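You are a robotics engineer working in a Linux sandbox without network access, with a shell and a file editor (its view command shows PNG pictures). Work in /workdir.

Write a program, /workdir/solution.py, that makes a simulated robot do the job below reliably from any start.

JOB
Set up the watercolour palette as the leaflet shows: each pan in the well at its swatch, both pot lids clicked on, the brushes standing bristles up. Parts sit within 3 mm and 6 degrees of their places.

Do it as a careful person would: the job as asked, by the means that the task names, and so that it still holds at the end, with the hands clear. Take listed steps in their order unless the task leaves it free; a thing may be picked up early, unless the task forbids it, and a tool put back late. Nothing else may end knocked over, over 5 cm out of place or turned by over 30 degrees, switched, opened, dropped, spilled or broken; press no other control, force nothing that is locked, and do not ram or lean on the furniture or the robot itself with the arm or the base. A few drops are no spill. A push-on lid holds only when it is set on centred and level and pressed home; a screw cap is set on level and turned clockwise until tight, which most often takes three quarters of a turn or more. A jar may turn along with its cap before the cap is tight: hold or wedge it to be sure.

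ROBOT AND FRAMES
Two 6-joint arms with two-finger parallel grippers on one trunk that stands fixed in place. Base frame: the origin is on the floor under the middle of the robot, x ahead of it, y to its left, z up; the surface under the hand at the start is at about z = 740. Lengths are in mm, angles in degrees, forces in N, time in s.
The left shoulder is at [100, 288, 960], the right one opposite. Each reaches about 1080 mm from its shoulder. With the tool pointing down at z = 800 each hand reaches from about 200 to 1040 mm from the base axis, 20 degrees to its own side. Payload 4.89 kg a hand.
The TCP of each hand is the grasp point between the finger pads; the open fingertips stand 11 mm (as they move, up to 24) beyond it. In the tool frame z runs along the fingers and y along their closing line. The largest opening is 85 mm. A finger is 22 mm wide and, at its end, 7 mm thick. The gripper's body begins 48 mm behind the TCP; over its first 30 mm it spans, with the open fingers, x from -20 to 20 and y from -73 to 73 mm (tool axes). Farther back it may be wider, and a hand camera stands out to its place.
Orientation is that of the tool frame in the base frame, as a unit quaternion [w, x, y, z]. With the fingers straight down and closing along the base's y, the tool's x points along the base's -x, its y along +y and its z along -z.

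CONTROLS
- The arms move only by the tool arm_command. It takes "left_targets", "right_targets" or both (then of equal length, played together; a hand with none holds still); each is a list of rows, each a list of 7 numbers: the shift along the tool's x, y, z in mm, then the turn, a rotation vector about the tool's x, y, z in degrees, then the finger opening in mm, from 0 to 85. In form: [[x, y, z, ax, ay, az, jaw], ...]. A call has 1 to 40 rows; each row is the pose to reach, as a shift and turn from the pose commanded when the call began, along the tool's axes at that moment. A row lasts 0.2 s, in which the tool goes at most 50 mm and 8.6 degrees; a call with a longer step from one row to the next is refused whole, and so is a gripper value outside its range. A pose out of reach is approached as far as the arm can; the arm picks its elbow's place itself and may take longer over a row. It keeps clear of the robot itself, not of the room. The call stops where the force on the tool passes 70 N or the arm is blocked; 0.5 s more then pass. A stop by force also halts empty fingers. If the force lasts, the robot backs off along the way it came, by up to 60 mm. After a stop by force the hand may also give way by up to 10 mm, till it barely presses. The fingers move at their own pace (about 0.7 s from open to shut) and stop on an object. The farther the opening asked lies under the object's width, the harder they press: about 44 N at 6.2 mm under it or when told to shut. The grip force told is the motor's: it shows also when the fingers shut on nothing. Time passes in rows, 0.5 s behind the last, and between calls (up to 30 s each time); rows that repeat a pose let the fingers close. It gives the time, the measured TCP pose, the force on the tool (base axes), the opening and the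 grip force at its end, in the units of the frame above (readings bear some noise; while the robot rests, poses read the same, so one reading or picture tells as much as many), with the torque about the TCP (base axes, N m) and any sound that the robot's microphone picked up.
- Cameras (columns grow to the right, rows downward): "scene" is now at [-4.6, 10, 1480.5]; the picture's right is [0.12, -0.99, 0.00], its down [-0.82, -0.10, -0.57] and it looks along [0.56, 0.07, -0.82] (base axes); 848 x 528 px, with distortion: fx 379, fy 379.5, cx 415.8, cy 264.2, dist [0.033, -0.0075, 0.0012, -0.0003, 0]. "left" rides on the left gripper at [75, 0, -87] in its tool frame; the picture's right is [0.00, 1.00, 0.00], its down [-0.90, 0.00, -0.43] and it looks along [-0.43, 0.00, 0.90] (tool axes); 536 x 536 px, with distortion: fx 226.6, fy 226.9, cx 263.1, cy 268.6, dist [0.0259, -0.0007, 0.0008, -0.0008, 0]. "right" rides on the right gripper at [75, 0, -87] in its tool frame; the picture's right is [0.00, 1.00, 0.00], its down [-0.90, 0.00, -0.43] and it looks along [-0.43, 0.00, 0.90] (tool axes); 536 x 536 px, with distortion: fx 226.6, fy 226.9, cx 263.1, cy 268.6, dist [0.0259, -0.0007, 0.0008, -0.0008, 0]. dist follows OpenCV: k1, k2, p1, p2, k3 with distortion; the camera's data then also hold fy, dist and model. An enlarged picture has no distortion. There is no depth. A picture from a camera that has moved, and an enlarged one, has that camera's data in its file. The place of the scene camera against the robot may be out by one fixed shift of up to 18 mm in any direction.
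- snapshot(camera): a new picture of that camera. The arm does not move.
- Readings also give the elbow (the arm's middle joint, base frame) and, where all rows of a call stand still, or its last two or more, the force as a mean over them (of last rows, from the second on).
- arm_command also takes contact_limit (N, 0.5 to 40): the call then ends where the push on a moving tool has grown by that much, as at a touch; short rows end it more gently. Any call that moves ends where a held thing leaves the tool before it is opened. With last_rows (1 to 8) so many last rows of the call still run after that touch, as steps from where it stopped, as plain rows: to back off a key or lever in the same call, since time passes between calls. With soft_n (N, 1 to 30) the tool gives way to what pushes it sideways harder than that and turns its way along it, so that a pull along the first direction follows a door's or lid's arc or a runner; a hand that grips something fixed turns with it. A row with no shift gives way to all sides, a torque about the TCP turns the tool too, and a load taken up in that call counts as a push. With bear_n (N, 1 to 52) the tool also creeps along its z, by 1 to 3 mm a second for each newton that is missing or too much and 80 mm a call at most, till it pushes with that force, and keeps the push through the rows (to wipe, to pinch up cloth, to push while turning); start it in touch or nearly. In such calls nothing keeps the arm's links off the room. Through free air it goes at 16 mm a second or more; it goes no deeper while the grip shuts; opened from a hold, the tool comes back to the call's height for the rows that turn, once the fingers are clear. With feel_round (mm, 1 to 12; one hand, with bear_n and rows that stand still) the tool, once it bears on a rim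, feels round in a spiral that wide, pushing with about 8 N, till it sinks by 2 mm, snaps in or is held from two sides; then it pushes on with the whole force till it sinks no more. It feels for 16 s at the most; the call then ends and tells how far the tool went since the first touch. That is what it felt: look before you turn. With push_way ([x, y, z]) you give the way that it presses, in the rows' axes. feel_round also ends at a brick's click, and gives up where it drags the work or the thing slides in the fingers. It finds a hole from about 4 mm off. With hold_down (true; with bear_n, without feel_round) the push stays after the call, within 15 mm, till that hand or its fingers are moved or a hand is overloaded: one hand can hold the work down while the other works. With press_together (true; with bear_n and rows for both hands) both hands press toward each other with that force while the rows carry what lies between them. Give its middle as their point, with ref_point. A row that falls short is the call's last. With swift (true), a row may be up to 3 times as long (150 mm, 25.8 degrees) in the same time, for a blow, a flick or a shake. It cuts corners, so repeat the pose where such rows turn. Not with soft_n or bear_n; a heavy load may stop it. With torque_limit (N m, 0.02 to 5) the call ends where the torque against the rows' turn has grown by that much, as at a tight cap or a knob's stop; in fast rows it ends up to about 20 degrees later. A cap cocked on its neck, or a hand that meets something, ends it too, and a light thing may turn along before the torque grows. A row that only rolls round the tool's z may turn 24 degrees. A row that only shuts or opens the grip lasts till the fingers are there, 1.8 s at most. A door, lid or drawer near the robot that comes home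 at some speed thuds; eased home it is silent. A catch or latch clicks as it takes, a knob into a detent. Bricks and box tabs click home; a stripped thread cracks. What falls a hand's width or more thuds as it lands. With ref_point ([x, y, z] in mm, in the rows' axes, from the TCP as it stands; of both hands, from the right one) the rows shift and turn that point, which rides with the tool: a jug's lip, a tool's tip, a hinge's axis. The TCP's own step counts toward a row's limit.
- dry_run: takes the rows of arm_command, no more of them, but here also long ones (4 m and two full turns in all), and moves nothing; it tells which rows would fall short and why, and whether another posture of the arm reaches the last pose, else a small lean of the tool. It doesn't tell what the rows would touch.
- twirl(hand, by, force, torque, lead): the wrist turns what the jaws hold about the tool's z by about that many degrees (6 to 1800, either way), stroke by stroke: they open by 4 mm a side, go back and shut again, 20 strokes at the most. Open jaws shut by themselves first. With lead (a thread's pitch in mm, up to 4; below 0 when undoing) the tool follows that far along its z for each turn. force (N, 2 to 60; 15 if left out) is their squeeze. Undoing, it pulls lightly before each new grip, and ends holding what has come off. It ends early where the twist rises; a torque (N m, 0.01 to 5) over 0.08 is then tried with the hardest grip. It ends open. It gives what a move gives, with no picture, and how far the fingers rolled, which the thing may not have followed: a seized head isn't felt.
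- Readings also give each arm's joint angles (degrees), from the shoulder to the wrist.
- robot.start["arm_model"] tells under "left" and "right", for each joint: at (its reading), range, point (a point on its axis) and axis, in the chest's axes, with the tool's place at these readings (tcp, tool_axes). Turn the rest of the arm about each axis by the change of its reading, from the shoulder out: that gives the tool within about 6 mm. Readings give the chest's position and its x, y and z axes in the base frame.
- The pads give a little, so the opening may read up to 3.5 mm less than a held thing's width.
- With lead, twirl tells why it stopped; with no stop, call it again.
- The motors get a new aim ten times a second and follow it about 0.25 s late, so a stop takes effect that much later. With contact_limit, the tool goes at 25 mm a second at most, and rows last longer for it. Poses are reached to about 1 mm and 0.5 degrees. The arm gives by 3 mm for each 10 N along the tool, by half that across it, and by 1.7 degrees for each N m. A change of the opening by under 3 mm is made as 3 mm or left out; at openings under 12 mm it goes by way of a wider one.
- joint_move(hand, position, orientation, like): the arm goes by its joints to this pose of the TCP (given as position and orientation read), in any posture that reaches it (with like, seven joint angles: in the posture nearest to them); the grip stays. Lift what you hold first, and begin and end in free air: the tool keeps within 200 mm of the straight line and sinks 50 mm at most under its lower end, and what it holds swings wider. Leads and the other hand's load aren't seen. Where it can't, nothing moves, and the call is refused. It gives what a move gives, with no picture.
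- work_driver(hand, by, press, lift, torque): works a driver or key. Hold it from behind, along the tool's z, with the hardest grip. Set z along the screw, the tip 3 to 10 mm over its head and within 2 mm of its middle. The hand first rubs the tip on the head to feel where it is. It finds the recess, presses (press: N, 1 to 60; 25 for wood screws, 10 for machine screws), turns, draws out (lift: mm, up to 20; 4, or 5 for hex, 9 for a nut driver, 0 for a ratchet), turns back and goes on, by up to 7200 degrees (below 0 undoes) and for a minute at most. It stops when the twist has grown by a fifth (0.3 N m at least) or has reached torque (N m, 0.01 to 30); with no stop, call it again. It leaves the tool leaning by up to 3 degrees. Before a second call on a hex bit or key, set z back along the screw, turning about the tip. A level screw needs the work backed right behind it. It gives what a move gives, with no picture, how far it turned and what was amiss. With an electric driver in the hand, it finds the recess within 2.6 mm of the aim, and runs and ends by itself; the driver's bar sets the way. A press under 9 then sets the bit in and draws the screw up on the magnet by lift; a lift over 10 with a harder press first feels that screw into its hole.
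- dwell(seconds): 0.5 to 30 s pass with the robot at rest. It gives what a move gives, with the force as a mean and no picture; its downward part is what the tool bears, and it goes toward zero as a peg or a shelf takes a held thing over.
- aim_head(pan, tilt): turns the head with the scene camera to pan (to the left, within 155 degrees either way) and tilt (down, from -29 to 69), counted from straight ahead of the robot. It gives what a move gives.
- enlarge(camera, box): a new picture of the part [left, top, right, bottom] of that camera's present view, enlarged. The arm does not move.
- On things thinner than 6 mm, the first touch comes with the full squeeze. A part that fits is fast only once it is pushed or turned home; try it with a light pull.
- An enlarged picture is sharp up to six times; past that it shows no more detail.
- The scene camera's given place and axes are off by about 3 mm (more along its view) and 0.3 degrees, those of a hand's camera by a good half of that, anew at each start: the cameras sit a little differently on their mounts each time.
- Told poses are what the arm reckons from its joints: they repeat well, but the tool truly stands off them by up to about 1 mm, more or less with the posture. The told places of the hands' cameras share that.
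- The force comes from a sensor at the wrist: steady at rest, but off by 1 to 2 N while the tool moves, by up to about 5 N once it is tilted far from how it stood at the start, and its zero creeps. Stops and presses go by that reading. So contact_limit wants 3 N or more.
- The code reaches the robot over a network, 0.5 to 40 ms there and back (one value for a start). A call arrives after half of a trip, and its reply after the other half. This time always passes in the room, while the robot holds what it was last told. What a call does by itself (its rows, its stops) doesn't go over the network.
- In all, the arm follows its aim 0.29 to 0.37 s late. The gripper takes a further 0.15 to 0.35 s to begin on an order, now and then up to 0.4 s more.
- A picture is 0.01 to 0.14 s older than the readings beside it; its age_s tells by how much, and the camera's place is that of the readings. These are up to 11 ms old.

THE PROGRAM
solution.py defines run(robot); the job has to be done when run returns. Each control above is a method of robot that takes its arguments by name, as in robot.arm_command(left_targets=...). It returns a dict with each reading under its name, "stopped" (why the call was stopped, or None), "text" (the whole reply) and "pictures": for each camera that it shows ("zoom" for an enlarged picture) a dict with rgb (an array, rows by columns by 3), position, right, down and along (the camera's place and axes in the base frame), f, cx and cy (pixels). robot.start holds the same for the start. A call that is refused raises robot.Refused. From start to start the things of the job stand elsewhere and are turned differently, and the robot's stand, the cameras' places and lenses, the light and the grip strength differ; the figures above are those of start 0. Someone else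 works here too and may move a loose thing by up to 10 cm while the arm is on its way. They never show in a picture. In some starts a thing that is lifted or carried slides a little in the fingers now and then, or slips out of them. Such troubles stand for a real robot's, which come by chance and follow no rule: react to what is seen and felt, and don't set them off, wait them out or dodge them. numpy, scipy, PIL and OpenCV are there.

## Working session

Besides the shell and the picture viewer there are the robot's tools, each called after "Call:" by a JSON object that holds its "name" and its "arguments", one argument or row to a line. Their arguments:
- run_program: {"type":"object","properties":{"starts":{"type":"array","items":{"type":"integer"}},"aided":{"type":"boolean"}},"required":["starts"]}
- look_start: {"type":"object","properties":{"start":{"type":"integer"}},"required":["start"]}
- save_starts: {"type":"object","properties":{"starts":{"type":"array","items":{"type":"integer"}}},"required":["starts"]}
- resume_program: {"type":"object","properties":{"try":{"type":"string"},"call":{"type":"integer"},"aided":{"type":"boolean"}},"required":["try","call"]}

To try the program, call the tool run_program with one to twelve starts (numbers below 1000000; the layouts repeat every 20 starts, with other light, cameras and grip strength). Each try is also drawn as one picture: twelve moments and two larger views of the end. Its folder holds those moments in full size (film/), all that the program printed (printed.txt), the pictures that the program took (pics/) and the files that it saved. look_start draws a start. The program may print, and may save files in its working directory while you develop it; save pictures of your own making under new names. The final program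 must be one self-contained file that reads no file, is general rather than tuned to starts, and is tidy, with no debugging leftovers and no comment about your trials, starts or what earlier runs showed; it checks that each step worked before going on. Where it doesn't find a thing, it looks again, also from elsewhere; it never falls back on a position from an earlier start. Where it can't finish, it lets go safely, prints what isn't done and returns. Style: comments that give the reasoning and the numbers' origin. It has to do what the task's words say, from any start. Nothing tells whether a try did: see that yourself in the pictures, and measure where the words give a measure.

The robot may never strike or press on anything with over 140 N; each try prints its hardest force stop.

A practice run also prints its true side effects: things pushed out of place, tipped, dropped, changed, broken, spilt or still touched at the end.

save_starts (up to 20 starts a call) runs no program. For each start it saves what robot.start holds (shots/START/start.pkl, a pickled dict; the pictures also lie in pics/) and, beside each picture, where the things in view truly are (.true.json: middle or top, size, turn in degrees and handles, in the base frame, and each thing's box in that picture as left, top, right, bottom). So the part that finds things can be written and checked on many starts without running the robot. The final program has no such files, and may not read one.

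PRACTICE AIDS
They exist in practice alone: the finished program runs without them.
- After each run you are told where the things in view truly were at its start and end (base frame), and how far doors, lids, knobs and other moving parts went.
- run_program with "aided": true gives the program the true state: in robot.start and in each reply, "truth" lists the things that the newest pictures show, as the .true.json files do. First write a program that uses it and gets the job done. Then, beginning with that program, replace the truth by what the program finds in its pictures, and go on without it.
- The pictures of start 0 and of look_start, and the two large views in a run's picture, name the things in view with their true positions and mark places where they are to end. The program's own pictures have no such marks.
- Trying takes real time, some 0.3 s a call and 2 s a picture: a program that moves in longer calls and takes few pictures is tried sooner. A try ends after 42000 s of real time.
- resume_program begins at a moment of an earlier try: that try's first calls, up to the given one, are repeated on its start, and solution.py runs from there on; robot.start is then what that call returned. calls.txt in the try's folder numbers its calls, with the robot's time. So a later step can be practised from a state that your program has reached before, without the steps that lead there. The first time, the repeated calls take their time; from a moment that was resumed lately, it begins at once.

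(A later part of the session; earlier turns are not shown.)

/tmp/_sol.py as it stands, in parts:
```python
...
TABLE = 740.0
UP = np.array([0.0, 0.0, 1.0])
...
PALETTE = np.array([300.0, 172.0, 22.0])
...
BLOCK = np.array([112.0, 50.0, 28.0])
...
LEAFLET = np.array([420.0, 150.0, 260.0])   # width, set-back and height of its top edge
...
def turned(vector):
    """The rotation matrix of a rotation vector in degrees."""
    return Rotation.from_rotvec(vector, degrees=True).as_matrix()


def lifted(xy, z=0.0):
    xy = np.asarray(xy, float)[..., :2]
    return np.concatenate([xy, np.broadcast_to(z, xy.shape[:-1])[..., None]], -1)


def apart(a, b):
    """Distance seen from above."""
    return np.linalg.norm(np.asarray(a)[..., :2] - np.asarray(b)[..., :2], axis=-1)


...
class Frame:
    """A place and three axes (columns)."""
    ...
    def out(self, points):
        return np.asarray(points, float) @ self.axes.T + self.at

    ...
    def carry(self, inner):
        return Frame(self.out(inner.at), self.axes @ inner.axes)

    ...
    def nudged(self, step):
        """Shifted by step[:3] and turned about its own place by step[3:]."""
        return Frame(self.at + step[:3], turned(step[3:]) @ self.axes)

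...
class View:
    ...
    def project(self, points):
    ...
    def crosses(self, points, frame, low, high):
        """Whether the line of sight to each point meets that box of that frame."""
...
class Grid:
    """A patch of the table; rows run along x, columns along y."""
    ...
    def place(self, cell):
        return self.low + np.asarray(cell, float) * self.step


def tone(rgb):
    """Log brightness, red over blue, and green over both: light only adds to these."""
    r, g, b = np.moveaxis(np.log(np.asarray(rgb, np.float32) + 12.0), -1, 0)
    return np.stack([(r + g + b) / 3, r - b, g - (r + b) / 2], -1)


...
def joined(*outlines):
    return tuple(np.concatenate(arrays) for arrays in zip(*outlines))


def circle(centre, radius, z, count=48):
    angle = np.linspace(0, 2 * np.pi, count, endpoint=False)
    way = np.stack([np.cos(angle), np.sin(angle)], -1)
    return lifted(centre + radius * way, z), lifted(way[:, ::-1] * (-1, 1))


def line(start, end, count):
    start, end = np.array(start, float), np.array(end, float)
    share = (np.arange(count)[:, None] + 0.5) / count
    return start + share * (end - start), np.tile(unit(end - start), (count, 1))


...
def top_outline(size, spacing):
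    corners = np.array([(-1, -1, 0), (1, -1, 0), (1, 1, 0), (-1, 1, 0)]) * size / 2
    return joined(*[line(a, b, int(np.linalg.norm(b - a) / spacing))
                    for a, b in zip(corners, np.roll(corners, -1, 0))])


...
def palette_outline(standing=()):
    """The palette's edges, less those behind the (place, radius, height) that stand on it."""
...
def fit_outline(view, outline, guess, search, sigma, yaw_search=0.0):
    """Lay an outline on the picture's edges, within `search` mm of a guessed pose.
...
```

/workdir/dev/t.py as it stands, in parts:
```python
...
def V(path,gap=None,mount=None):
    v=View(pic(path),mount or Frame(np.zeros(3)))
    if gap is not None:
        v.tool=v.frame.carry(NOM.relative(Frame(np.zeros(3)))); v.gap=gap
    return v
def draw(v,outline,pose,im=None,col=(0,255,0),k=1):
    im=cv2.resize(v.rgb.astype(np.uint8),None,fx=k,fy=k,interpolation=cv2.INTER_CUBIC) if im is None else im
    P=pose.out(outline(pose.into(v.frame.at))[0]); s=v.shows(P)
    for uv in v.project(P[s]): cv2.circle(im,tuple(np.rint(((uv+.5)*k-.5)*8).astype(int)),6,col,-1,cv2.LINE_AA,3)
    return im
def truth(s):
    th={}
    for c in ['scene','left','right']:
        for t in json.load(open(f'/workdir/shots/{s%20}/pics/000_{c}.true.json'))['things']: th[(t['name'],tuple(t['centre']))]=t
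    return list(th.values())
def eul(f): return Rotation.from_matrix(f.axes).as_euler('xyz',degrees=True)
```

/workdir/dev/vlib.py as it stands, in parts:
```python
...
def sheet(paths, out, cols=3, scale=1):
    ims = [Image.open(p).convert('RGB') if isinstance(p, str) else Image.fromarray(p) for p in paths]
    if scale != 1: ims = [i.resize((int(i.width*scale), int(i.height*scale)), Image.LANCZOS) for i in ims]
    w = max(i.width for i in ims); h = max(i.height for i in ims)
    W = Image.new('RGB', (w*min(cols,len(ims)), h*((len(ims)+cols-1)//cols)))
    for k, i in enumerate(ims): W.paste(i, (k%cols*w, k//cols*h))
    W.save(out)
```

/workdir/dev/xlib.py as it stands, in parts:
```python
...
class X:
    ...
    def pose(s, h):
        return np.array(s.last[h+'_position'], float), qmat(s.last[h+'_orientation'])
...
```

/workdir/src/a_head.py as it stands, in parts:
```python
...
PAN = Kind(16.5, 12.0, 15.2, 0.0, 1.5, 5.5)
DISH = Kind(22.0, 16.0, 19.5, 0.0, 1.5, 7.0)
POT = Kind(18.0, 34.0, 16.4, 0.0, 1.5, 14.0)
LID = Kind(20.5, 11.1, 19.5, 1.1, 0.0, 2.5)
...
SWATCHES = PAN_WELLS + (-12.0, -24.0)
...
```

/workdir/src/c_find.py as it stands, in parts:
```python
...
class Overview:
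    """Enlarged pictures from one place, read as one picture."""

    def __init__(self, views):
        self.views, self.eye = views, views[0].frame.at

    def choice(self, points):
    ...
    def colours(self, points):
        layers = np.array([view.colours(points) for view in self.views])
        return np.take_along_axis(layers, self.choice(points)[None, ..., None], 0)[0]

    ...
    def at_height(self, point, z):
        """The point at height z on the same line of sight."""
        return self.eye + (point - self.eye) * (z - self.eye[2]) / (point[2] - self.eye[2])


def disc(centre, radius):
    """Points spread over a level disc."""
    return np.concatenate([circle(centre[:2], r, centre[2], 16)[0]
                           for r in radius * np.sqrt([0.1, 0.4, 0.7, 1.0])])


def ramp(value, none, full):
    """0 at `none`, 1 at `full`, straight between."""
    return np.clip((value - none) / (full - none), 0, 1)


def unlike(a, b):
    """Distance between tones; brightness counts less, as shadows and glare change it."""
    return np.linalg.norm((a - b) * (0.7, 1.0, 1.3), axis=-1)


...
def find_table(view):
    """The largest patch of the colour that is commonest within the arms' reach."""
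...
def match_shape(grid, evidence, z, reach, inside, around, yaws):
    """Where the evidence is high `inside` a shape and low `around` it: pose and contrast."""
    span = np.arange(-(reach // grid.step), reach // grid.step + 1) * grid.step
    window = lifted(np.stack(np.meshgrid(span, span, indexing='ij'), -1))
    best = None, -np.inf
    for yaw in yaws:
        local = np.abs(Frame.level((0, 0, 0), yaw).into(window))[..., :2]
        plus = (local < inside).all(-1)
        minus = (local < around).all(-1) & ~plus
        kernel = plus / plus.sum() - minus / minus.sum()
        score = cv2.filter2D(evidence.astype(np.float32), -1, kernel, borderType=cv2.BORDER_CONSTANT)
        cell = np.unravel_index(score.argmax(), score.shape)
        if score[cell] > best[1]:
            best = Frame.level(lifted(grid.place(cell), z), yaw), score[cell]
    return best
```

View /workdir/v/a.png

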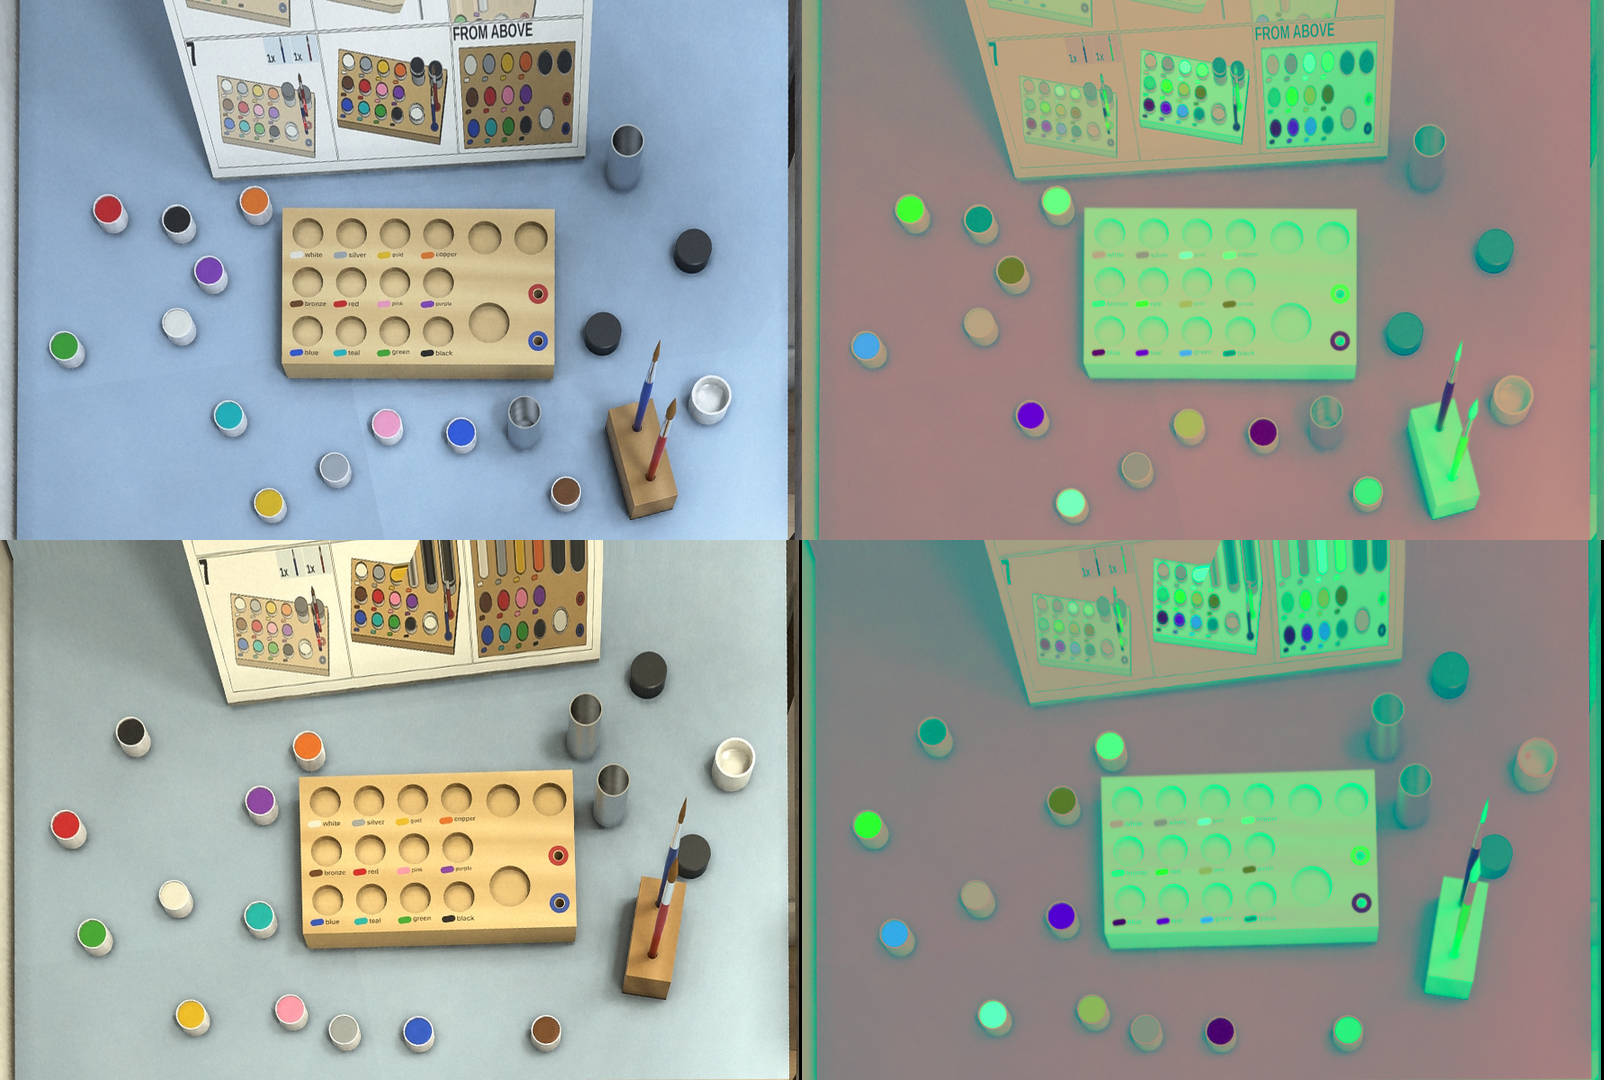

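```bash
cd /workdir && cat >> src/c_find.py <<'E'


def woodness(shade):
    """Both woods are redder than the table by 0.6 to 0.9, paper only by 0.3."""
    return ramp(shade[..., 1], 0.35, 0.55) * ramp(np.abs(shade[..., 2] - 0.07), 0.3, 0.2)


def hidden(view, points, frame, size, margin=0.0):
    """Whether the points lie in or behind a box that hangs under that frame."""
    high = size * (0.5, 0.5, 0) + margin
    return view.crosses(points, frame, -high - size * UP, high)


def find_palette(overview, table):
    grid = Grid(table.low, table.high, 4.0)
    top = TABLE + PALETTE[2]
    wood = woodness(tone(overview.colours(grid.points(top))) - table.shade)
    rough, _ = match_shape(grid, wood, top, 200, PALETTE[:2] / 2, PALETTE[:2] / 2 + 16,
                           range(0, 180, 4))
    # Only the wells and swatches tell which way round it lies.
    fits = [fit_outline(overview.whole, palette_outline(), rough.nudged(np.r_[0, 0, 0, 0, 0, turn]),
                        20, (9, 9, 9, 0.2, 0.2, 3), 4) for turn in (0, 180)]
    return max(fits, key=lambda fit: fit.support)


def leaflet_outline(_):
    """The card's frame lies in the middle of its foot, x pointing away from the robot."""
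    half, rise = LEAFLET[0] / 2, np.array([LEAFLET[1], 0, LEAFLET[2]]) / 4
    corners = np.array([(0, -half, 0), (0, half, 0)])
    return joined(line(*corners, 60), *[line(corner, corner + rise, 12) for corner in corners])


def leaflet_face(leaflet):
    """The printed face as a box that hangs under a frame."""
    _, back, height = LEAFLET
    slope = Frame(np.array([back, 0, height]) / 2, turned([0, -np.degrees(np.arctan2(height, back)), 0]))
    return leaflet.carry(slope), np.array([np.hypot(back, height), LEAFLET[0], 3.0])


def find_leaflet(overview, table, palette):
    grid = Grid(table.low, table.high, 4.0)
    points = grid.points(TABLE)
    shade = tone(overview.colours(points)) - table.shade
    card = ramp(np.linalg.norm(shade[..., 1:], axis=-1), 0.1, 0.2)
    card[hidden(overview.whole, points, palette, PALETTE, 5)] = 0
    # A strip along its foot is card, with bare table in front and at both ends.
    half = np.array([24, LEAFLET[0] / 2])
    strip, _ = match_shape(grid, card, TABLE, 240, half, half + 16, range(-39, 40, 3))
    rough = Frame(strip.out([-half[0], 0, 0]), strip.axes)
    return fit_outline(overview.whole, leaflet_outline, rough, 20, (9, 9, 0.1, 0.1, 0.1, 3), 3)


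def find_block(overview, table, screens):
    grid = Grid(table.low, table.high, 3.0)
    points = grid.points(TABLE + BLOCK[2])
    wood = woodness(tone(overview.colours(points)) - table.shade)
    for frame, size in screens:
        wood[hidden(overview.whole, lifted(overview.at_height(points, TABLE), TABLE), frame, size, 3)] = 0
    rough, _ = match_shape(grid, wood, points[0, 0, 2], 90, BLOCK[:2] / 2, BLOCK[:2] / 2 + 24,
                           range(0, 180, 5))
    return fit_outline(overview.best(rough.at), block_outline, rough, 20, (9, 9, 0.1, 0.1, 0.1, 9), 10)


def block_outline(eye):
    """Its top, and the foot of the sides that face the eye."""
    points, ways = top_outline(BLOCK, 3.0)
    outward = np.cross(ways, UP)
    seen = ((eye - points) * outward).sum(-1) > 0
    return joined((points, ways), (points[seen] - BLOCK * UP, ways[seen]))


def ring_votes(rgb, step, radii):
    """For each radius, how much of a circle about each cell lies on edges that follow it."""
    shade = cv2.GaussianBlur(tone(rgb), (0, 0), 0.8)
    slope = np.gradient(shade, axis=0) + 1j * np.gradient(shade, axis=1)
    # Squaring doubles the angle, so that an edge counts the same from light to dark or back.
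    edges = (slope ** 2).sum(-1) / ((np.abs(slope) ** 2).sum(-1) + 0.02 ** 2)
    span = np.arange(-28 // step, 28 // step + 1) * step
    offset = span[:, None] + 1j * span
    for radius in radii:
        ring = np.exp(-((np.abs(offset) - radius) / 0.9) ** 2)
        kernel = ring / ring.sum() * np.exp(2j * np.angle(offset))
        yield sum(cv2.filter2D(part(edges).astype(np.float32), -1, part(kernel))
                  for part in (np.real, np.imag))
E
python - <<'E'
p='/workdir/src/c_find.py'
s=open(p).read()
s=s.replace('''    def __init__(self, views):
        self.views, self.eye = views, views[0].frame.at
''','''    def __init__(self, whole, tiles):
        self.whole, self.views, self.eye = whole, tiles, whole.frame.at
''')
s=s.replace('''        return self.eye + (point - self.eye) * (z - self.eye[2]) / (point[2] - self.eye[2])''','''        return self.eye + (point - self.eye) * (z - self.eye[2]) / (point[..., 2:] - self.eye[2])''')
open(p,'w').write(s)
E
cat > dev/s1.py <<'E'
exec(open('/workdir/dev/t.py').read())
ims=[]
for s in (21,23,26,28,31,33,36,39):
    d=f'runs/007_start{s}/pics/'
    tb=find_table(V(d+'003_scene'))
    ov=Overview(V(d+'004_zoom'),[V(d+f'{k:03d}_zoom') for k in (5,6,7,8)])
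    t0=time.time()
    p=find_palette(ov,tb); l=find_leaflet(ov,tb,p.pose)
    screens=[(p.pose,PALETTE),leaflet_face(l.pose)]
    b=find_block(ov,tb,screens)
    pal=[t for t in truth(s) if 'palette' in t['name']][0]
    print(s,'pal',p.pose.at-pal['centre'],eul(p.pose),round(p.support,2),'leaf',l.pose.at,round(l.pose.yaw),round(l.support,2),'block',b.pose.at,round(b.pose.yaw),round(b.support,2),round(time.time()-t0,2))
    im=draw(ov.whole,palette_outline(),p.pose); draw(ov.whole,leaflet_outline,l.pose,im,(255,0,0)); draw(ov.whole,block_outline,b.pose,im,(255,0,255))
    ims.append(im[:340,100:])
    grid=Grid(tb.low-10,tb.high+10,1.)
    rgb=ov.colours(grid.points(752.))
    votes=np.array(list(ring_votes(rgb,1.,[15.8,17.7,20.3,21.0])))
    best=votes.max(0)
    peaks=np.argwhere((best==maximum_filter(best,17))&(best>0.22))
    tr=truth(s)
    rows=[]
    for c in peaks:
        P=lifted(grid.place(c),752.)
        if any(hidden(ov.whole,ov.at_height(P,TABLE),*sc) for sc in screens[1:]): continue
        near=min(tr,key=lambda t:apart(t['centre'],P))
        nm=near['name'] if apart(near['centre'],P)<(40 if 'pot' in near['name'] else 15) else ('well' if hidden(ov.whole,ov.at_height(P,TABLE),*screens[0]) else '?')
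        v=votes[:,c[0]-1:c[0]+2,c[1]-1:c[1]+2].max((1,2))
        core=tone(ov.colours(disc(P,11)))-tb.shade
        rows.append((nm,P[:2],v,np.median(core,0),np.mean(unlike(core,np.median(core,0))),np.array([ (ov.shade(circle(P[:2],r,752.)[0])-tb.shade)[0] for r in (15.9,18,20.7,24)])))
    if s in (21,31):
        for r in sorted(rows,key=lambda r:r[0]):
            if r[0]!='well' : print('   %-18s'%r[0],r[1],r[2],r[3],'%.2f'%r[4],r[5])
    else: print('    ?',[(r[1].round(),r[2].max().round(2)) for r in rows if r[0]=='?'], 'min', min(r[2].max() for r in rows if r[0] not in ('?','well')))
sheet(ims,'v/a.png',cols=2)
E
python dev/s1.py 2>&1 | sed 's/np.float32//g; s/array//g'
```

```text
21 pal [-5.73 -6.53  8.38] [  0.01  -0.04 -88.82] 0.99 leaf [894.95 194.73 740.01] 2 0.93 block [ 589.57 -170.2   768.  ] 11 0.7 1.15
   ?                  [465. 579.] [0.28 0.25 0.23 0.21] [0.19 0.24 0.01] 0.02 [0.18 0.18 0.19 0.19]
   ?                  [486. 578.] [0.25 0.26 0.25 0.23] [0.19 0.23 0.01] 0.03 [0.19 0.2  0.19 0.19]
   ?                  [508. 579.] [0.24 0.22 0.21 0.19] [0.21 0.23 0.01] 0.02 [0.2 0.2 0.2 0.2]
   ?                  [525. 577.] [0.24 0.25 0.2  0.17] [0.19 0.23 0.01] 0.03 [0.18 0.19 0.18 0.17]
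   ?                  [539. 579.] [0.26 0.23 0.2  0.17] [0.19 0.23 0.01] 0.03 [0.19 0.2  0.2  0.2 ]
   ?                  [ 543. -163.] [0.18 0.25 0.28 0.28] [-0.37  0.77  0.06] 0.13 [-0.49 -0.54 -0.41 -0.3 ]
   ?                  [ 549. -192.] [0.37 0.41 0.31 0.26] [-0.22  0.8   0.07] 0.06 [-0.32 -0.35 -0.29 -0.29]
   ?                  [ 556. -165.] [0.28 0.2  0.09 0.08] [-0.34  0.89  0.08] 0.07 [-0.42 -0.5  -0.5  -0.49]
   ?                  [563. 579.] [0.24 0.24 0.22 0.18] [0.19 0.23 0.01] 0.03 [0.18 0.18 0.18 0.18]
   ?                  [ 580. -167.] [0.15 0.18 0.22 0.23] [-0.45  0.88  0.07] 0.10 [-0.47 -0.53 -0.44 -0.42]
   ?                  [581. 578.] [0.23 0.21 0.19 0.15] [0.18 0.23 0.01] 0.03 [0.19 0.18 0.18 0.19]
   ?                  [596. 578.] [0.25 0.22 0.2  0.16] [0.18 0.23 0.01] 0.03 [0.18 0.18 0.18 0.19]
   ?                  [ 603. -166.] [0.18 0.31 0.29 0.23] [-0.44  0.85  0.07] 0.07 [-0.46 -0.44 -0.51 -0.6 ]
   ?                  [610. 577.] [0.21 0.24 0.16 0.13] [0.17 0.23 0.01] 0.04 [0.15 0.16 0.13 0.14]
   ?                  [628. 578.] [0.23 0.23 0.2  0.16] [0.15 0.23 0.01] 0.04 [0.15 0.14 0.16 0.15]
   ?                  [ 633. -155.] [0.21 0.38 0.45 0.43] [-0.47  0.8   0.05] 0.06 [-0.5  -0.52 -0.5  -0.46]
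   ?                  [638.  73.] [0.16 0.19 0.24 0.24] [-0.    0.02 -0.  ] 0.03 [-0.01 -0.04 -0.09 -0.14]
   ?                  [640.   1.] [0.19 0.25 0.28 0.28] [-0.13  0.02  0.  ] 0.02 [-0.13 -0.15 -0.17 -0.3 ]
   ?                  [642. 579.] [0.27 0.26 0.21 0.16] [0.14 0.23 0.01] 0.03 [0.15 0.14 0.15 0.15]
   ?                  [ 644. -187.] [0.28 0.21 0.1  0.06] [-0.38  0.78  0.05] 0.32 [-0.37 -0.35 -0.34 -0.32]
   ?                  [650. -46.] [0.17 0.23 0.24 0.21] [-0.15  0.02  0.  ] 0.02 [-0.19 -0.2  -0.22 -0.23]
   ?                  [658. 578.] [0.25 0.29 0.23 0.17] [0.14 0.23 0.01] 0.03 [0.13 0.15 0.15 0.15]
   ?                  [ 664. -194.] [0.04 0.12 0.25 0.28] [-0.03  0.01  0.  ] 0.10 [-0.51 -0.5  -0.11 -0.03]
   ?                  [ 673. -157.] [0.16 0.26 0.31 0.3 ] [-0.07  0.02  0.  ] 0.02 [-0.09 -0.09 -0.15 -0.22]
   ?                  [681. 578.] [0.29 0.27 0.21 0.17] [0.17 0.23 0.01] 0.02 [0.16 0.17 0.15 0.14]
   ?                  [700. 578.] [0.27 0.28 0.21 0.16] [0.19 0.23 0.01] 0.03 [0.18 0.18 0.17 0.17]
   ?                  [712. 577.] [0.28 0.25 0.17 0.14] [0.19 0.23 0.01] 0.03 [0.18 0.18 0.18 0.18]
   ?                  [736. 578.] [0.26 0.25 0.2  0.14] [0.2  0.23 0.  ] 0.03 [0.19 0.19 0.18 0.2 ]
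   ?                  [ 752. -211.] [0.19 0.53 0.81 0.77] [-0.83  0.19  0.  ] 0.02 [-0.84 -0.84 -0.59 -0.17]
   ?                  [756. 578.] [0.25 0.27 0.2  0.14] [0.19 0.23 0.  ] 0.03 [0.19 0.18 0.17 0.17]
   ?                  [769. 578.] [0.25 0.26 0.2  0.14] [0.18 0.23 0.  ] 0.03 [0.18 0.18 0.17 0.17]
   ?                  [783. 578.] [0.29 0.26 0.17 0.1 ] [0.16 0.23 0.  ] 0.03 [0.18 0.19 0.19 0.19]
   ?                  [812. 304.] [0.2  0.26 0.22 0.21] [ 0.04  0.   -0.  ] 0.01 [ 0.01  0.   -0.01 -0.01]
   ?                  [815. 579.] [0.26 0.28 0.18 0.11] [0.2  0.23 0.01] 0.03 [0.18 0.17 0.19 0.17]
   ?                  [ 827. -189.] [0.14 0.58 0.9  0.86] [-0.79  0.18 -0.  ] 0.02 [-0.8  -0.8  -0.38 -0.1 ]
   ?                  [829. 578.] [0.21 0.24 0.14 0.1 ] [0.19 0.23 0.01] 0.03 [0.17 0.19 0.19 0.19]
   ?                  [849. 579.] [0.23 0.25 0.17 0.12] [0.18 0.23 0.01] 0.03 [0.17 0.17 0.17 0.18]
   ?                  [859. 255.] [0.28 0.24 0.12 0.11] [ 0.    0.01 -0.  ] 0.02 [-0.01 -0.01  0.    0.01]
   ?                  [859. 264.] [0.28 0.23 0.11 0.08] [-0.    0.01 -0.  ] 0.02 [-0.   -0.    0.01  0.02]
   ?                  [860. 225.] [0.29 0.24 0.16 0.13] [ 0.01  0.01 -0.  ] 0.02 [-0.01 -0.    0.    0.02]
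   ?                  [860. 235.] [0.28 0.25 0.15 0.13] [ 0.01  0.01 -0.  ] 0.02 [-0.   -0.    0.01  0.02]
   ?                  [861. 213.] [0.29 0.23 0.19 0.15] [-0.    0.01 -0.  ] 0.02 [-0.01 -0.02  0.    0.01]
   ?                  [862. 168.] [0.3  0.26 0.19 0.14] [-0.04  0.01 -0.  ] 0.01 [-0.06 -0.05 -0.05 -0.02]
   ?                  [863.  76.] [0.3  0.28 0.17 0.15] [-0.15  0.01  0.  ] 0.01 [-0.16 -0.16 -0.16 -0.12]
   ?                  [863.  92.] [0.28 0.27 0.17 0.15] [-0.12  0.01 -0.  ] 0.02 [-0.15 -0.15 -0.15 -0.09]
   ?                  [863. 137.] [0.31 0.28 0.2  0.16] [-0.07  0.02  0.  ] 0.02 [-0.1  -0.1  -0.08 -0.04]
   ?                  [863. 154.] [0.27 0.28 0.2  0.14] [-0.06  0.02 -0.  ] 0.02 [-0.08 -0.07 -0.06 -0.03]
   ?                  [863. 187.] [0.26 0.29 0.18 0.13] [-0.03  0.01 -0.  ] 0.02 [-0.05 -0.05 -0.02  0.  ]
   ?                  [864.  49.] [0.31 0.26 0.15 0.14] [-0.17  0.02  0.  ] 0.02 [-0.17 -0.17 -0.18 -0.15]
   ?                  [864.  63.] [0.3  0.27 0.18 0.16] [-0.16  0.01  0.  ] 0.01 [-0.18 -0.17 -0.16 -0.14]
   ?                  [864. 107.] [0.3  0.27 0.2  0.17] [-0.11  0.02 -0.  ] 0.02 [-0.13 -0.13 -0.12 -0.07]
   ?                  [865.  -1.] [0.28 0.23 0.11 0.1 ] [-0.13  0.02  0.  ] 0.02 [-0.15 -0.14 -0.15 -0.08]
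   ?                  [865.  38.] [0.3  0.27 0.2  0.17] [-0.18  0.02  0.  ] 0.02 [-0.19 -0.19 -0.18 -0.15]
   ?                  [866.  14.] [0.29 0.27 0.19 0.17] [-0.17  0.01  0.01] 0.02 [-0.18 -0.19 -0.17 -0.11]
   ?                  [867.  25.] [0.24 0.28 0.24 0.22] [-0.18  0.01  0.  ] 0.02 [-0.2  -0.19 -0.17 -0.13]
   ?                  [870. 577.] [0.24 0.23 0.13 0.09] [0.16 0.23 0.01] 0.03 [0.17 0.17 0.17 0.15]
   ?                  [885. 577.] [0.28 0.22 0.14 0.08] [0.17 0.23 0.01] 0.04 [0.15 0.15 0.15 0.15]
   ?                  [917. 577.] [0.28 0.26 0.16 0.12] [0.13 0.23 0.  ] 0.04 [0.13 0.14 0.12 0.14]
   ?                  [939. 577.] [0.26 0.24 0.11 0.08] [0.12 0.23 0.  ] 0.03 [0.12 0.13 0.12 0.13]
   ?                  [951. 578.] [0.25 0.28 0.15 0.09] [0.13 0.23 0.  ] 0.02 [0.12 0.12 0.12 0.12]
   ?                  [975. 578.] [0.26 0.23 0.14 0.1 ] [0.13 0.23 0.  ] 0.03 [0.13 0.13 0.13 0.12]
   ?                  [999. 577.] [0.27 0.21 0.13 0.12] [0.12 0.23 0.  ] 0.03 [0.12 0.12 0.12 0.12]
   ?                  [1023.  577.] [0.27 0.22 0.1  0.08] [0.11 0.23 0.  ] 0.04 [0.1  0.1  0.1  0.11]
   ?                  [1034.  577.] [0.27 0.25 0.09 0.07] [0.09 0.24 0.  ] 0.04 [0.08 0.09 0.08 0.08]
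   ?                  [1047.  578.] [0.26 0.23 0.1  0.07] [0.09 0.23 0.  ] 0.03 [0.09 0.08 0.09 0.09]
   ?                  [1069.  577.] [0.25 0.22 0.08 0.07] [0.07 0.23 0.  ] 0.03 [0.06 0.05 0.06 0.06]
   ?                  [1078.  577.] [0.25 0.23 0.06 0.04] [0.06 0.23 0.  ] 0.04 [0.05 0.04 0.05 0.04]
   ?                  [1096.  577.] [0.26 0.23 0.06 0.03] [0.02 0.24 0.  ] 0.05 [ 0.01  0.01  0.01 -0.  ]
   deep black pan     [812. 389.] [0.92 0.69 0.36 0.36] [-1.04  0.21 -0.01] 0.03 [0.06 0.   0.03 0.05]
   deep blue pan      [624.  34.] [0.97 0.84 0.56 0.55] [-0.47 -0.91 -0.16] 0.02 [ 0.3  -0.21 -0.17 -0.12]
   deep bronze pan    [616. 153.] [0.96 0.73 0.46 0.46] [-0.66  0.92 -0.01] 0.03 [0.1  0.   0.02 0.04]
   deep copper pan    [802. 337.] [0.98 0.75 0.43 0.41] [-0.34  1.47  0.05] 0.03 [ 0.29 -0.02  0.01  0.04]
   deep gold pan      [585. 305.] [0.98 0.8  0.58 0.57] [-0.26  1.59  0.51] 0.03 [ 0.3  -0.02  0.01  0.04]
   deep green pan     [624. 461.] [0.95 0.77 0.52 0.51] [-0.62  0.32  0.83] 0.03 [ 0.24 -0.03  0.01  0.04]
   deep pink pan      [579. 224.] [0.95 0.79 0.59 0.59] [ 0.1   0.44 -0.3 ] 0.01 [ 0.33 -0.02  0.03  0.07]
   deep purple pan    [709. 319.] [0.95 0.76 0.44 0.46] [-0.27 -0.05 -0.66] 0.02 [0.3  0.   0.04 0.05]
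   deep red pan       [624. 408.] [0.97 0.8  0.53 0.52] [-0.67  1.38 -0.65] 0.03 [ 0.3  -0.04  0.    0.03]
   deep silver pan    [550. 159.] [0.85 0.7  0.55 0.57] [ 0.07  0.15 -0.  ] 0.02 [0.26 0.04 0.07 0.08]
   deep teal pan      [650. 316.] [0.95 0.78 0.51 0.51] [-0.38 -1.07  0.62] 0.03 [ 0.3  -0.08 -0.03  0.  ]
   deep white pan     [558. 371.] [0.84 0.78 0.59 0.59] [0.27 0.25 0.01] 0.01 [ 0.25 -0.05  0.01  0.06]
   mixing dish        [611. -34.] [0.54 0.67 0.91 0.91] [0.08 0.24 0.01] 0.06 [ 0.06  0.08  0.28 -0.19]
   steel water pot    [651. -87.] [0.46 0.51 0.39 0.35] [-0.37 -0.01  0.  ] 0.04 [-0.44 -0.39 -0.33 -0.27]
   steel water pot    [663. -44.] [ 0.23  0.14  0.03 -0.01] [-0.2   0.02  0.  ] 0.02 [-0.25 -0.29 -0.31 -0.3 ]
   steel water pot    [685. -89.] [0.81 0.94 0.62 0.46] [-0.52  0.2   0.01] 0.09 [-0.57 -0.18 -0.32 -0.32]
   steel water pot    [766. -99.] [0.34 0.46 0.61 0.6 ] [-0.44  0.01  0.  ] 0.02 [-0.52 -0.52 -0.41 -0.31]
   steel water pot    [ 803. -103.] [0.83 0.95 0.63 0.42] [-0.58  0.19  0.01] 0.08 [-0.64 -0.1  -0.21 -0.19]
23 pal [ 3.31 -9.36  7.92] [ -0.13   0.11 -90.15] 1.0 leaf [1114.12  126.34  740.  ] -2 0.37 block [ 505.62 -133.03  768.  ] 15 0.61 1.27
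Traceback (most recent call last):
  File "/workdir/dev/s1.py", line 27, in <module>
    v=votes[:,c[0]-1:c[0]+2,c[1]-1:c[1]+2].max((1,2))
ValueError: zero-size  to reduction operation maximum which has no identity
```

View /workdir/v/a.png

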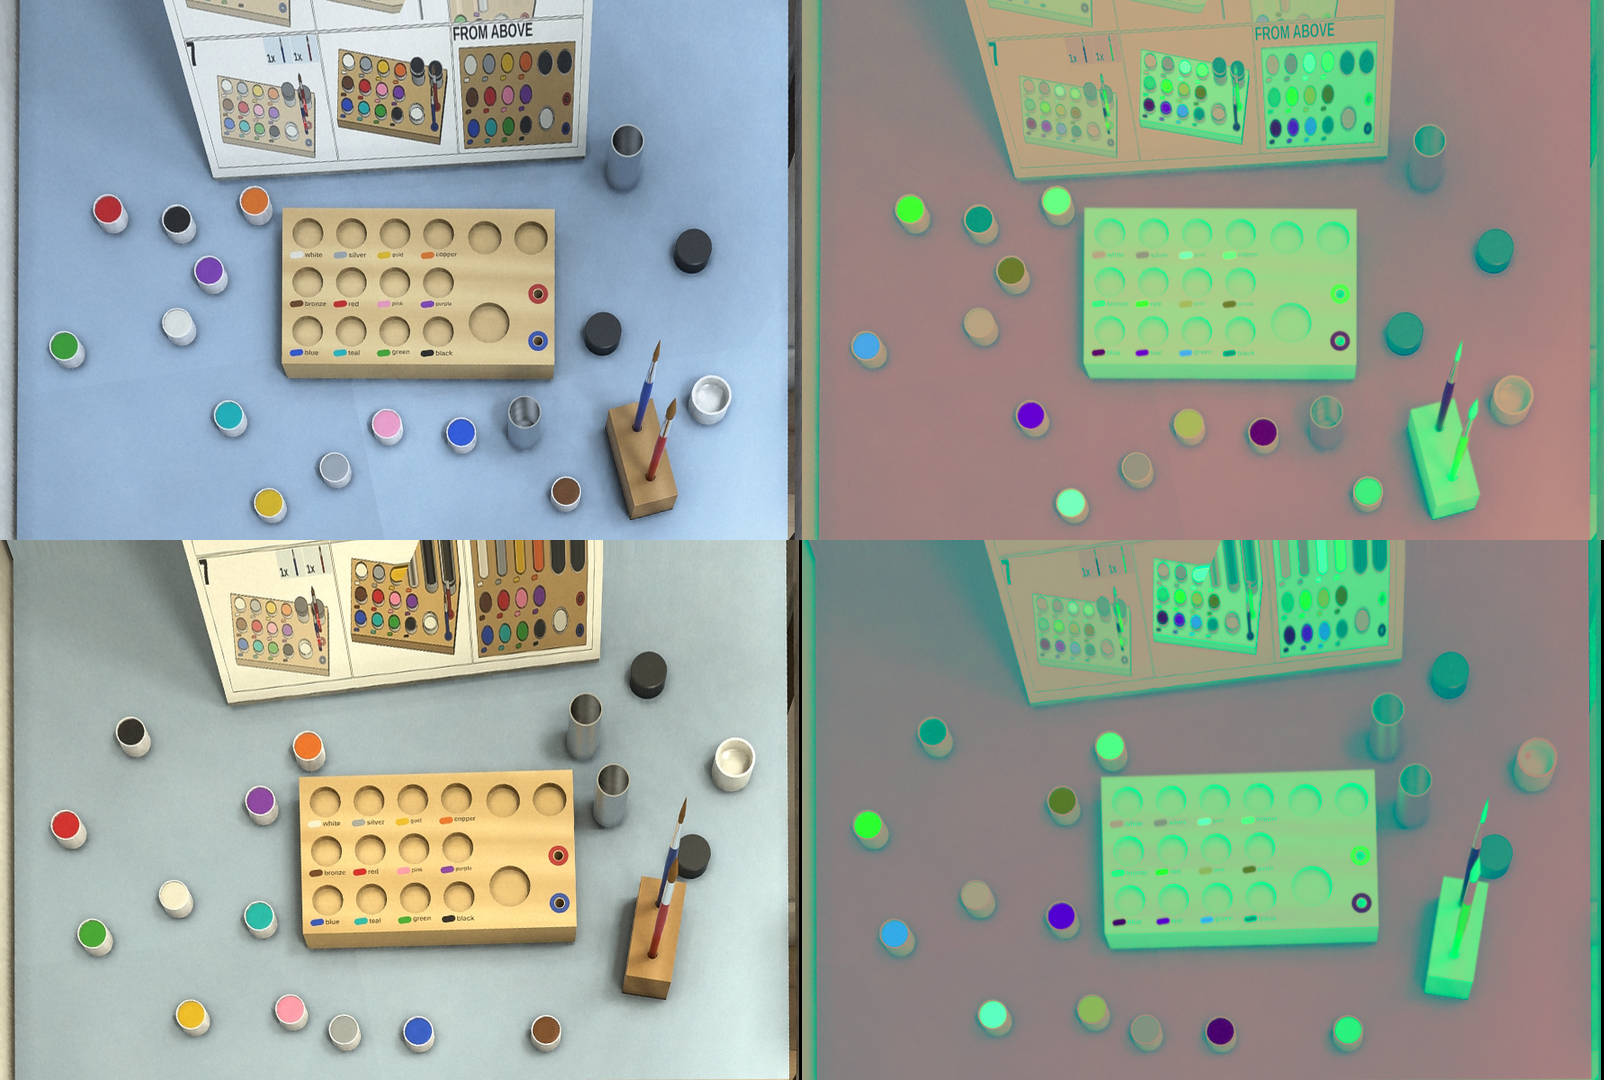

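```bash
cd /workdir && python - <<'E'
p='/workdir/src/c_find.py'
s=open(p).read()
s=s.replace("borderType=cv2.BORDER_CONSTANT)","borderType=cv2.BORDER_REPLICATE)")
s=s[:s.index("def ring_votes")]
s+='''def ring_votes(rgb, radii):
    """For each radius, how much of a circle about each cell lies on edges that follow it."""
    shade = cv2.GaussianBlur(tone(rgb), (0, 0), 0.8)
    slope = np.gradient(shade, axis=0) + 1j * np.gradient(shade, axis=1)
    # Squaring doubles the angle, so that an edge counts the same from light to dark or back.
    edges = (slope ** 2).sum(-1) / ((np.abs(slope) ** 2).sum(-1) + 0.02 ** 2)
    offset = np.arange(-26, 27)[:, None] + 1j * np.arange(-26, 27)
    for radius in radii:
        ring = np.exp(-((np.abs(offset) - radius) / 0.9) ** 2)
        kernel = ring / ring.sum() * np.exp(2j * np.angle(offset))
        yield sum(cv2.filter2D(part(edges).astype(np.float32), -1, part(kernel))
                  for part in (np.real, np.imag))


def looks_of(kind, paint=None):
    """The tones, against the table's, on rings of a part's top."""
    if kind is PAN:     # its thin white rim takes on some of the paint's tone
        return {4: paint, 8: paint, 12: paint, 15.9: 0.75 * WHITE + 0.25 * paint}
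    return {DISH: {6: WHITE - 0.15 * UP[::-1], 12: WHITE - 0.15 * UP[::-1], 20.7: WHITE},
            POT: {6: STEEL, 12: STEEL, 17.2: STEEL + 0.3 * UP[::-1]},
            LID: {6: BLACK, 12: BLACK, 17.5: BLACK}}[kind]


def mismatch(overview, shade, top, looks):
    """How unlike these looks the top at that place is; shadow on all of it counts little."""
    off = np.array([overview.shade(circle(top[:2], radius, top[2], 24)[0]) - shade - wanted
                    for radius, wanted in looks.items()])
    off[:, 0] -= 0.6 * off[:, 0].mean()
    return unlike(off, 0).mean()


def round_spots(overview, table, screens):
    """Places where a circle shows: for each, and for each kind, its top's place and its vote."""
    level, kinds = TABLE + PAN.height, (PAN, DISH, POT, LID)
    grid = Grid(table.low - 25, table.high + 25, 1.0)
    nearer = [(overview.eye[2] - level) / (overview.eye[2] - TABLE - k.height) for k in kinds]
    radii = [(k.radius + k.inner) / 2 * factor for k, factor in zip(kinds, nearer)]
    votes = np.array(list(ring_votes(overview.colours(grid.points(level)), radii)))
    best = votes.max(0)[3:-3, 3:-3]
    spots = []
    for i, j in np.argwhere((best == maximum_filter(best, 15)) & (best > 0.45)):
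        foot = overview.at_height(lifted(grid.place((i + 3, j + 3)), level), TABLE + 6)
        if any(hidden(overview.whole, foot, *screen) for screen in screens):
            continue
        spot = {}
        for kind, patch in zip(kinds, votes[:, i:i + 7, j:j + 7]):
            cell = np.unravel_index(patch.argmax(), patch.shape)
            top = lifted(grid.place(np.add(cell, (i, j))), level)
            spot[kind] = overview.at_height(top, TABLE + kind.height), patch.max()
        spots.append(spot)
    return spots
'''
open(p,'w').write(s)
p='/workdir/src/a_head.py'
s=open(p).read()
s+='''
# Tones (see `tone`) less the table's, so that the light and the camera's cast drop out.
WHITE = np.array([0.28, 0.25, 0.01])
BLACK = np.array([-0.85, 0.19, 0.0])
STEEL = np.array([-0.48, 0.17, 0.0])
'''
open(p,'w').write(s)
E
cat > dev/s1.py <<'E'
exec(open('/workdir/dev/t.py').read())
ims=[]
names='white silver gold copper bronze red pink purple blue teal green black'.split()
for s in (21,23,26,28,31,33,36,39):
    d=f'runs/007_start{s}/pics/'
    tb=find_table(V(d+'003_scene'))
    ov=Overview(V(d+'004_zoom'),[V(d+f'{k:03d}_zoom') for k in (5,6,7,8)])
    t0=time.time()
    p=find_palette(ov,tb); l=find_leaflet(ov,tb,p.pose)
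    screens=[(p.pose,PALETTE),leaflet_face(l.pose)]
    b=find_block(ov,tb,screens)
    pal=[t for t in truth(s) if 'palette' in t['name']][0]
    spots=round_spots(ov,tb,screens[1:])
    paints=[ov.shade(p.pose.out(line((*(w-(4,.5)),0),(*(w+(4,.5)),0),9)[0]))-tb.shade for w in SWATCHES]
    want=[(n,PAN,looks_of(PAN,c)) for n,c in zip(names,paints)]+[(n,k,looks_of(k)) for n,k in (('dish',DISH),('pot',POT),('pot',POT),('lid',LID),('lid',LID))]
    C=np.array([[mismatch(ov,tb.shade,sp[k][0],lk)+1-sp[k][1] for sp in spots] for n,k,lk in want])
    r,c=linear_sum_assignment(C)
    print(s,'pal',round(p.support,2),'leaf',round(l.support,2),'block',round(b.support,2),'t',round(time.time()-t0,2),'n',len(spots))
    rest=[j for j in range(len(spots)) if j not in c]
    print('   cost ',C[r,c]); print('   junk ',C[:,rest].min(1)); C2=C.copy(); C2[r,c]=9; C2[13:15,c[13:15]]=9; C2[15:,c[15:]]=9; print('   other',C2[:,c].min(1))
    im=draw(ov.whole,palette_outline(),p.pose); draw(ov.whole,leaflet_outline,l.pose,im,(255,0,0)); draw(ov.whole,block_outline,b.pose,im,(255,0,255))
    for i,j in zip(r,c):
        uv=ov.whole.project(spots[j][want[i][1]][0]); cv2.putText(im,want[i][0],tuple((uv+(-15,22)).astype(int)),0,0.4,(0,0,0))
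    ims.append(im[:340,100:])
sheet(ims,'v/a.png',cols=2)
E
python dev/s1.py 2>&1 | sed 's/np.float32//g; s/array//g'
```

```text
21 pal 0.99 leaf 0.93 block 0.7 t 4.46 n 38
   cost  [0.19 0.19 0.14 0.13 0.12 0.18 0.1  0.11 0.11 0.17 0.17 0.14 0.12 0.09 0.1  0.12 0.2 ]
   junk  [0.66 0.73 1.11 0.92 0.63 1.26 0.75 1.25 1.31 1.54 1.16 0.83 0.69 0.63 0.63 0.44 0.44]
   other [0.28 0.27 0.59 0.57 0.5  0.78 0.53 0.61 0.86 0.85 1.   0.47 0.41 0.42 0.42 0.37 0.37]
23 pal 1.0 leaf 0.96 block 0.61 t 3.78 n 37
   cost  [0.22 0.15 0.13 0.14 0.15 0.19 0.09 0.12 0.16 0.19 0.17 0.14 0.17 0.17 0.22 0.15 0.16]
   junk  [0.63 0.72 1.04 0.9  0.6  1.25 0.73 1.27 1.35 1.68 1.16 0.8  0.66 0.63 0.63 0.73 0.73]
   other [0.28 0.3  0.57 0.52 0.48 0.77 0.53 0.62 0.91 0.94 1.   0.44 0.38 0.39 0.39 0.48 0.48]
26 pal 1.0 leaf 0.9 block 0.81 t 3.98 n 38
   cost  [0.18 0.2  0.16 0.16 0.18 0.23 0.12 0.12 0.09 0.13 0.18 0.18 0.17 0.18 0.22 0.12 0.28]
   junk  [0.66 0.73 1.13 0.96 0.65 1.3  0.74 1.3  1.37 1.63 1.15 0.8  0.68 0.61 0.61 0.46 0.46]
   other [0.29 0.26 0.61 0.56 0.55 0.86 0.52 0.62 0.85 0.88 1.04 0.44 0.43 0.41 0.41 0.4  0.4 ]
28 pal 1.0 leaf 0.88 block 0.77 t 4.32 n 38
   cost  [0.23 0.2  0.16 0.18 0.18 0.21 0.16 0.15 0.12 0.19 0.2  0.27 0.29 0.16 0.17 0.14 0.15]
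   junk  [0.62 0.67 1.11 0.93 0.64 1.28 0.69 1.25 1.3  1.52 1.08 0.74 0.63 0.58 0.58 0.47 0.47]
   other [0.29 0.28 0.62 0.53 0.52 0.84 0.47 0.63 0.86 0.83 1.02 0.46 0.36 0.38 0.38 0.47 0.47]
31 pal 0.99 leaf 0.94 block 0.68 t 4.64 n 40
   cost  [0.21 0.17 0.18 0.15 0.15 0.18 0.1  0.14 0.13 0.16 0.17 0.19 0.11 0.12 0.22 0.13 0.41]
   junk  [0.68 0.75 1.13 0.93 0.63 1.29 0.76 1.31 1.31 1.59 1.17 0.82 0.7  0.62 0.62 0.73 0.73]
   other [0.28 0.27 0.62 0.55 0.52 0.8  0.55 0.62 0.88 0.86 1.04 0.5  0.46 0.43 0.43 0.38 0.38]
33 pal 1.0 leaf 0.87 block 0.72 t 3.96 n 37
   cost  [0.22 0.18 0.16 0.16 0.15 0.21 0.11 0.15 0.15 0.17 0.16 0.18 0.2  0.17 0.19 0.13 0.19]
   junk  [0.64 0.71 1.05 0.9  0.58 1.23 0.72 1.27 1.32 1.59 1.13 0.78 0.66 0.6  0.6  0.71 0.71]
   other [0.29 0.28 0.6  0.54 0.51 0.81 0.5  0.63 0.88 0.89 1.01 0.46 0.32 0.44 0.44 0.42 0.42]
36 pal 1.0 leaf 0.9 block 0.77 t 3.77 n 36
   cost  [0.16 0.15 0.23 0.17 0.15 0.2  0.12 0.13 0.15 0.19 0.17 0.12 0.09 0.13 0.15 0.1  0.15]
   junk  [0.61 0.69 1.1  0.9  0.58 1.24 0.7  1.25 1.34 1.67 1.13 0.8  0.62 0.61 0.61 0.76 0.76]
   other [0.25 0.24 0.63 0.51 0.53 0.83 0.5  0.61 0.86 0.94 1.02 0.47 0.37 0.37 0.37 0.37 0.37]
39 pal 1.0 leaf 0.95 block 0.39 t 3.98 n 37
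   cost  [0.15 0.18 0.17 0.19 0.17 0.25 0.13 0.18 0.14 0.19 0.18 0.15 0.17 0.15 0.21 0.1  0.13]
   junk  [0.64 0.7  1.11 0.92 0.62 1.29 0.74 1.28 1.32 1.68 1.17 0.84 0.62 0.67 0.67 0.76 0.76]
   other [0.3  0.23 0.64 0.55 0.51 0.83 0.5  0.65 0.89 0.95 1.04 0.49 0.42 0.39 0.39 0.44 0.44]
```

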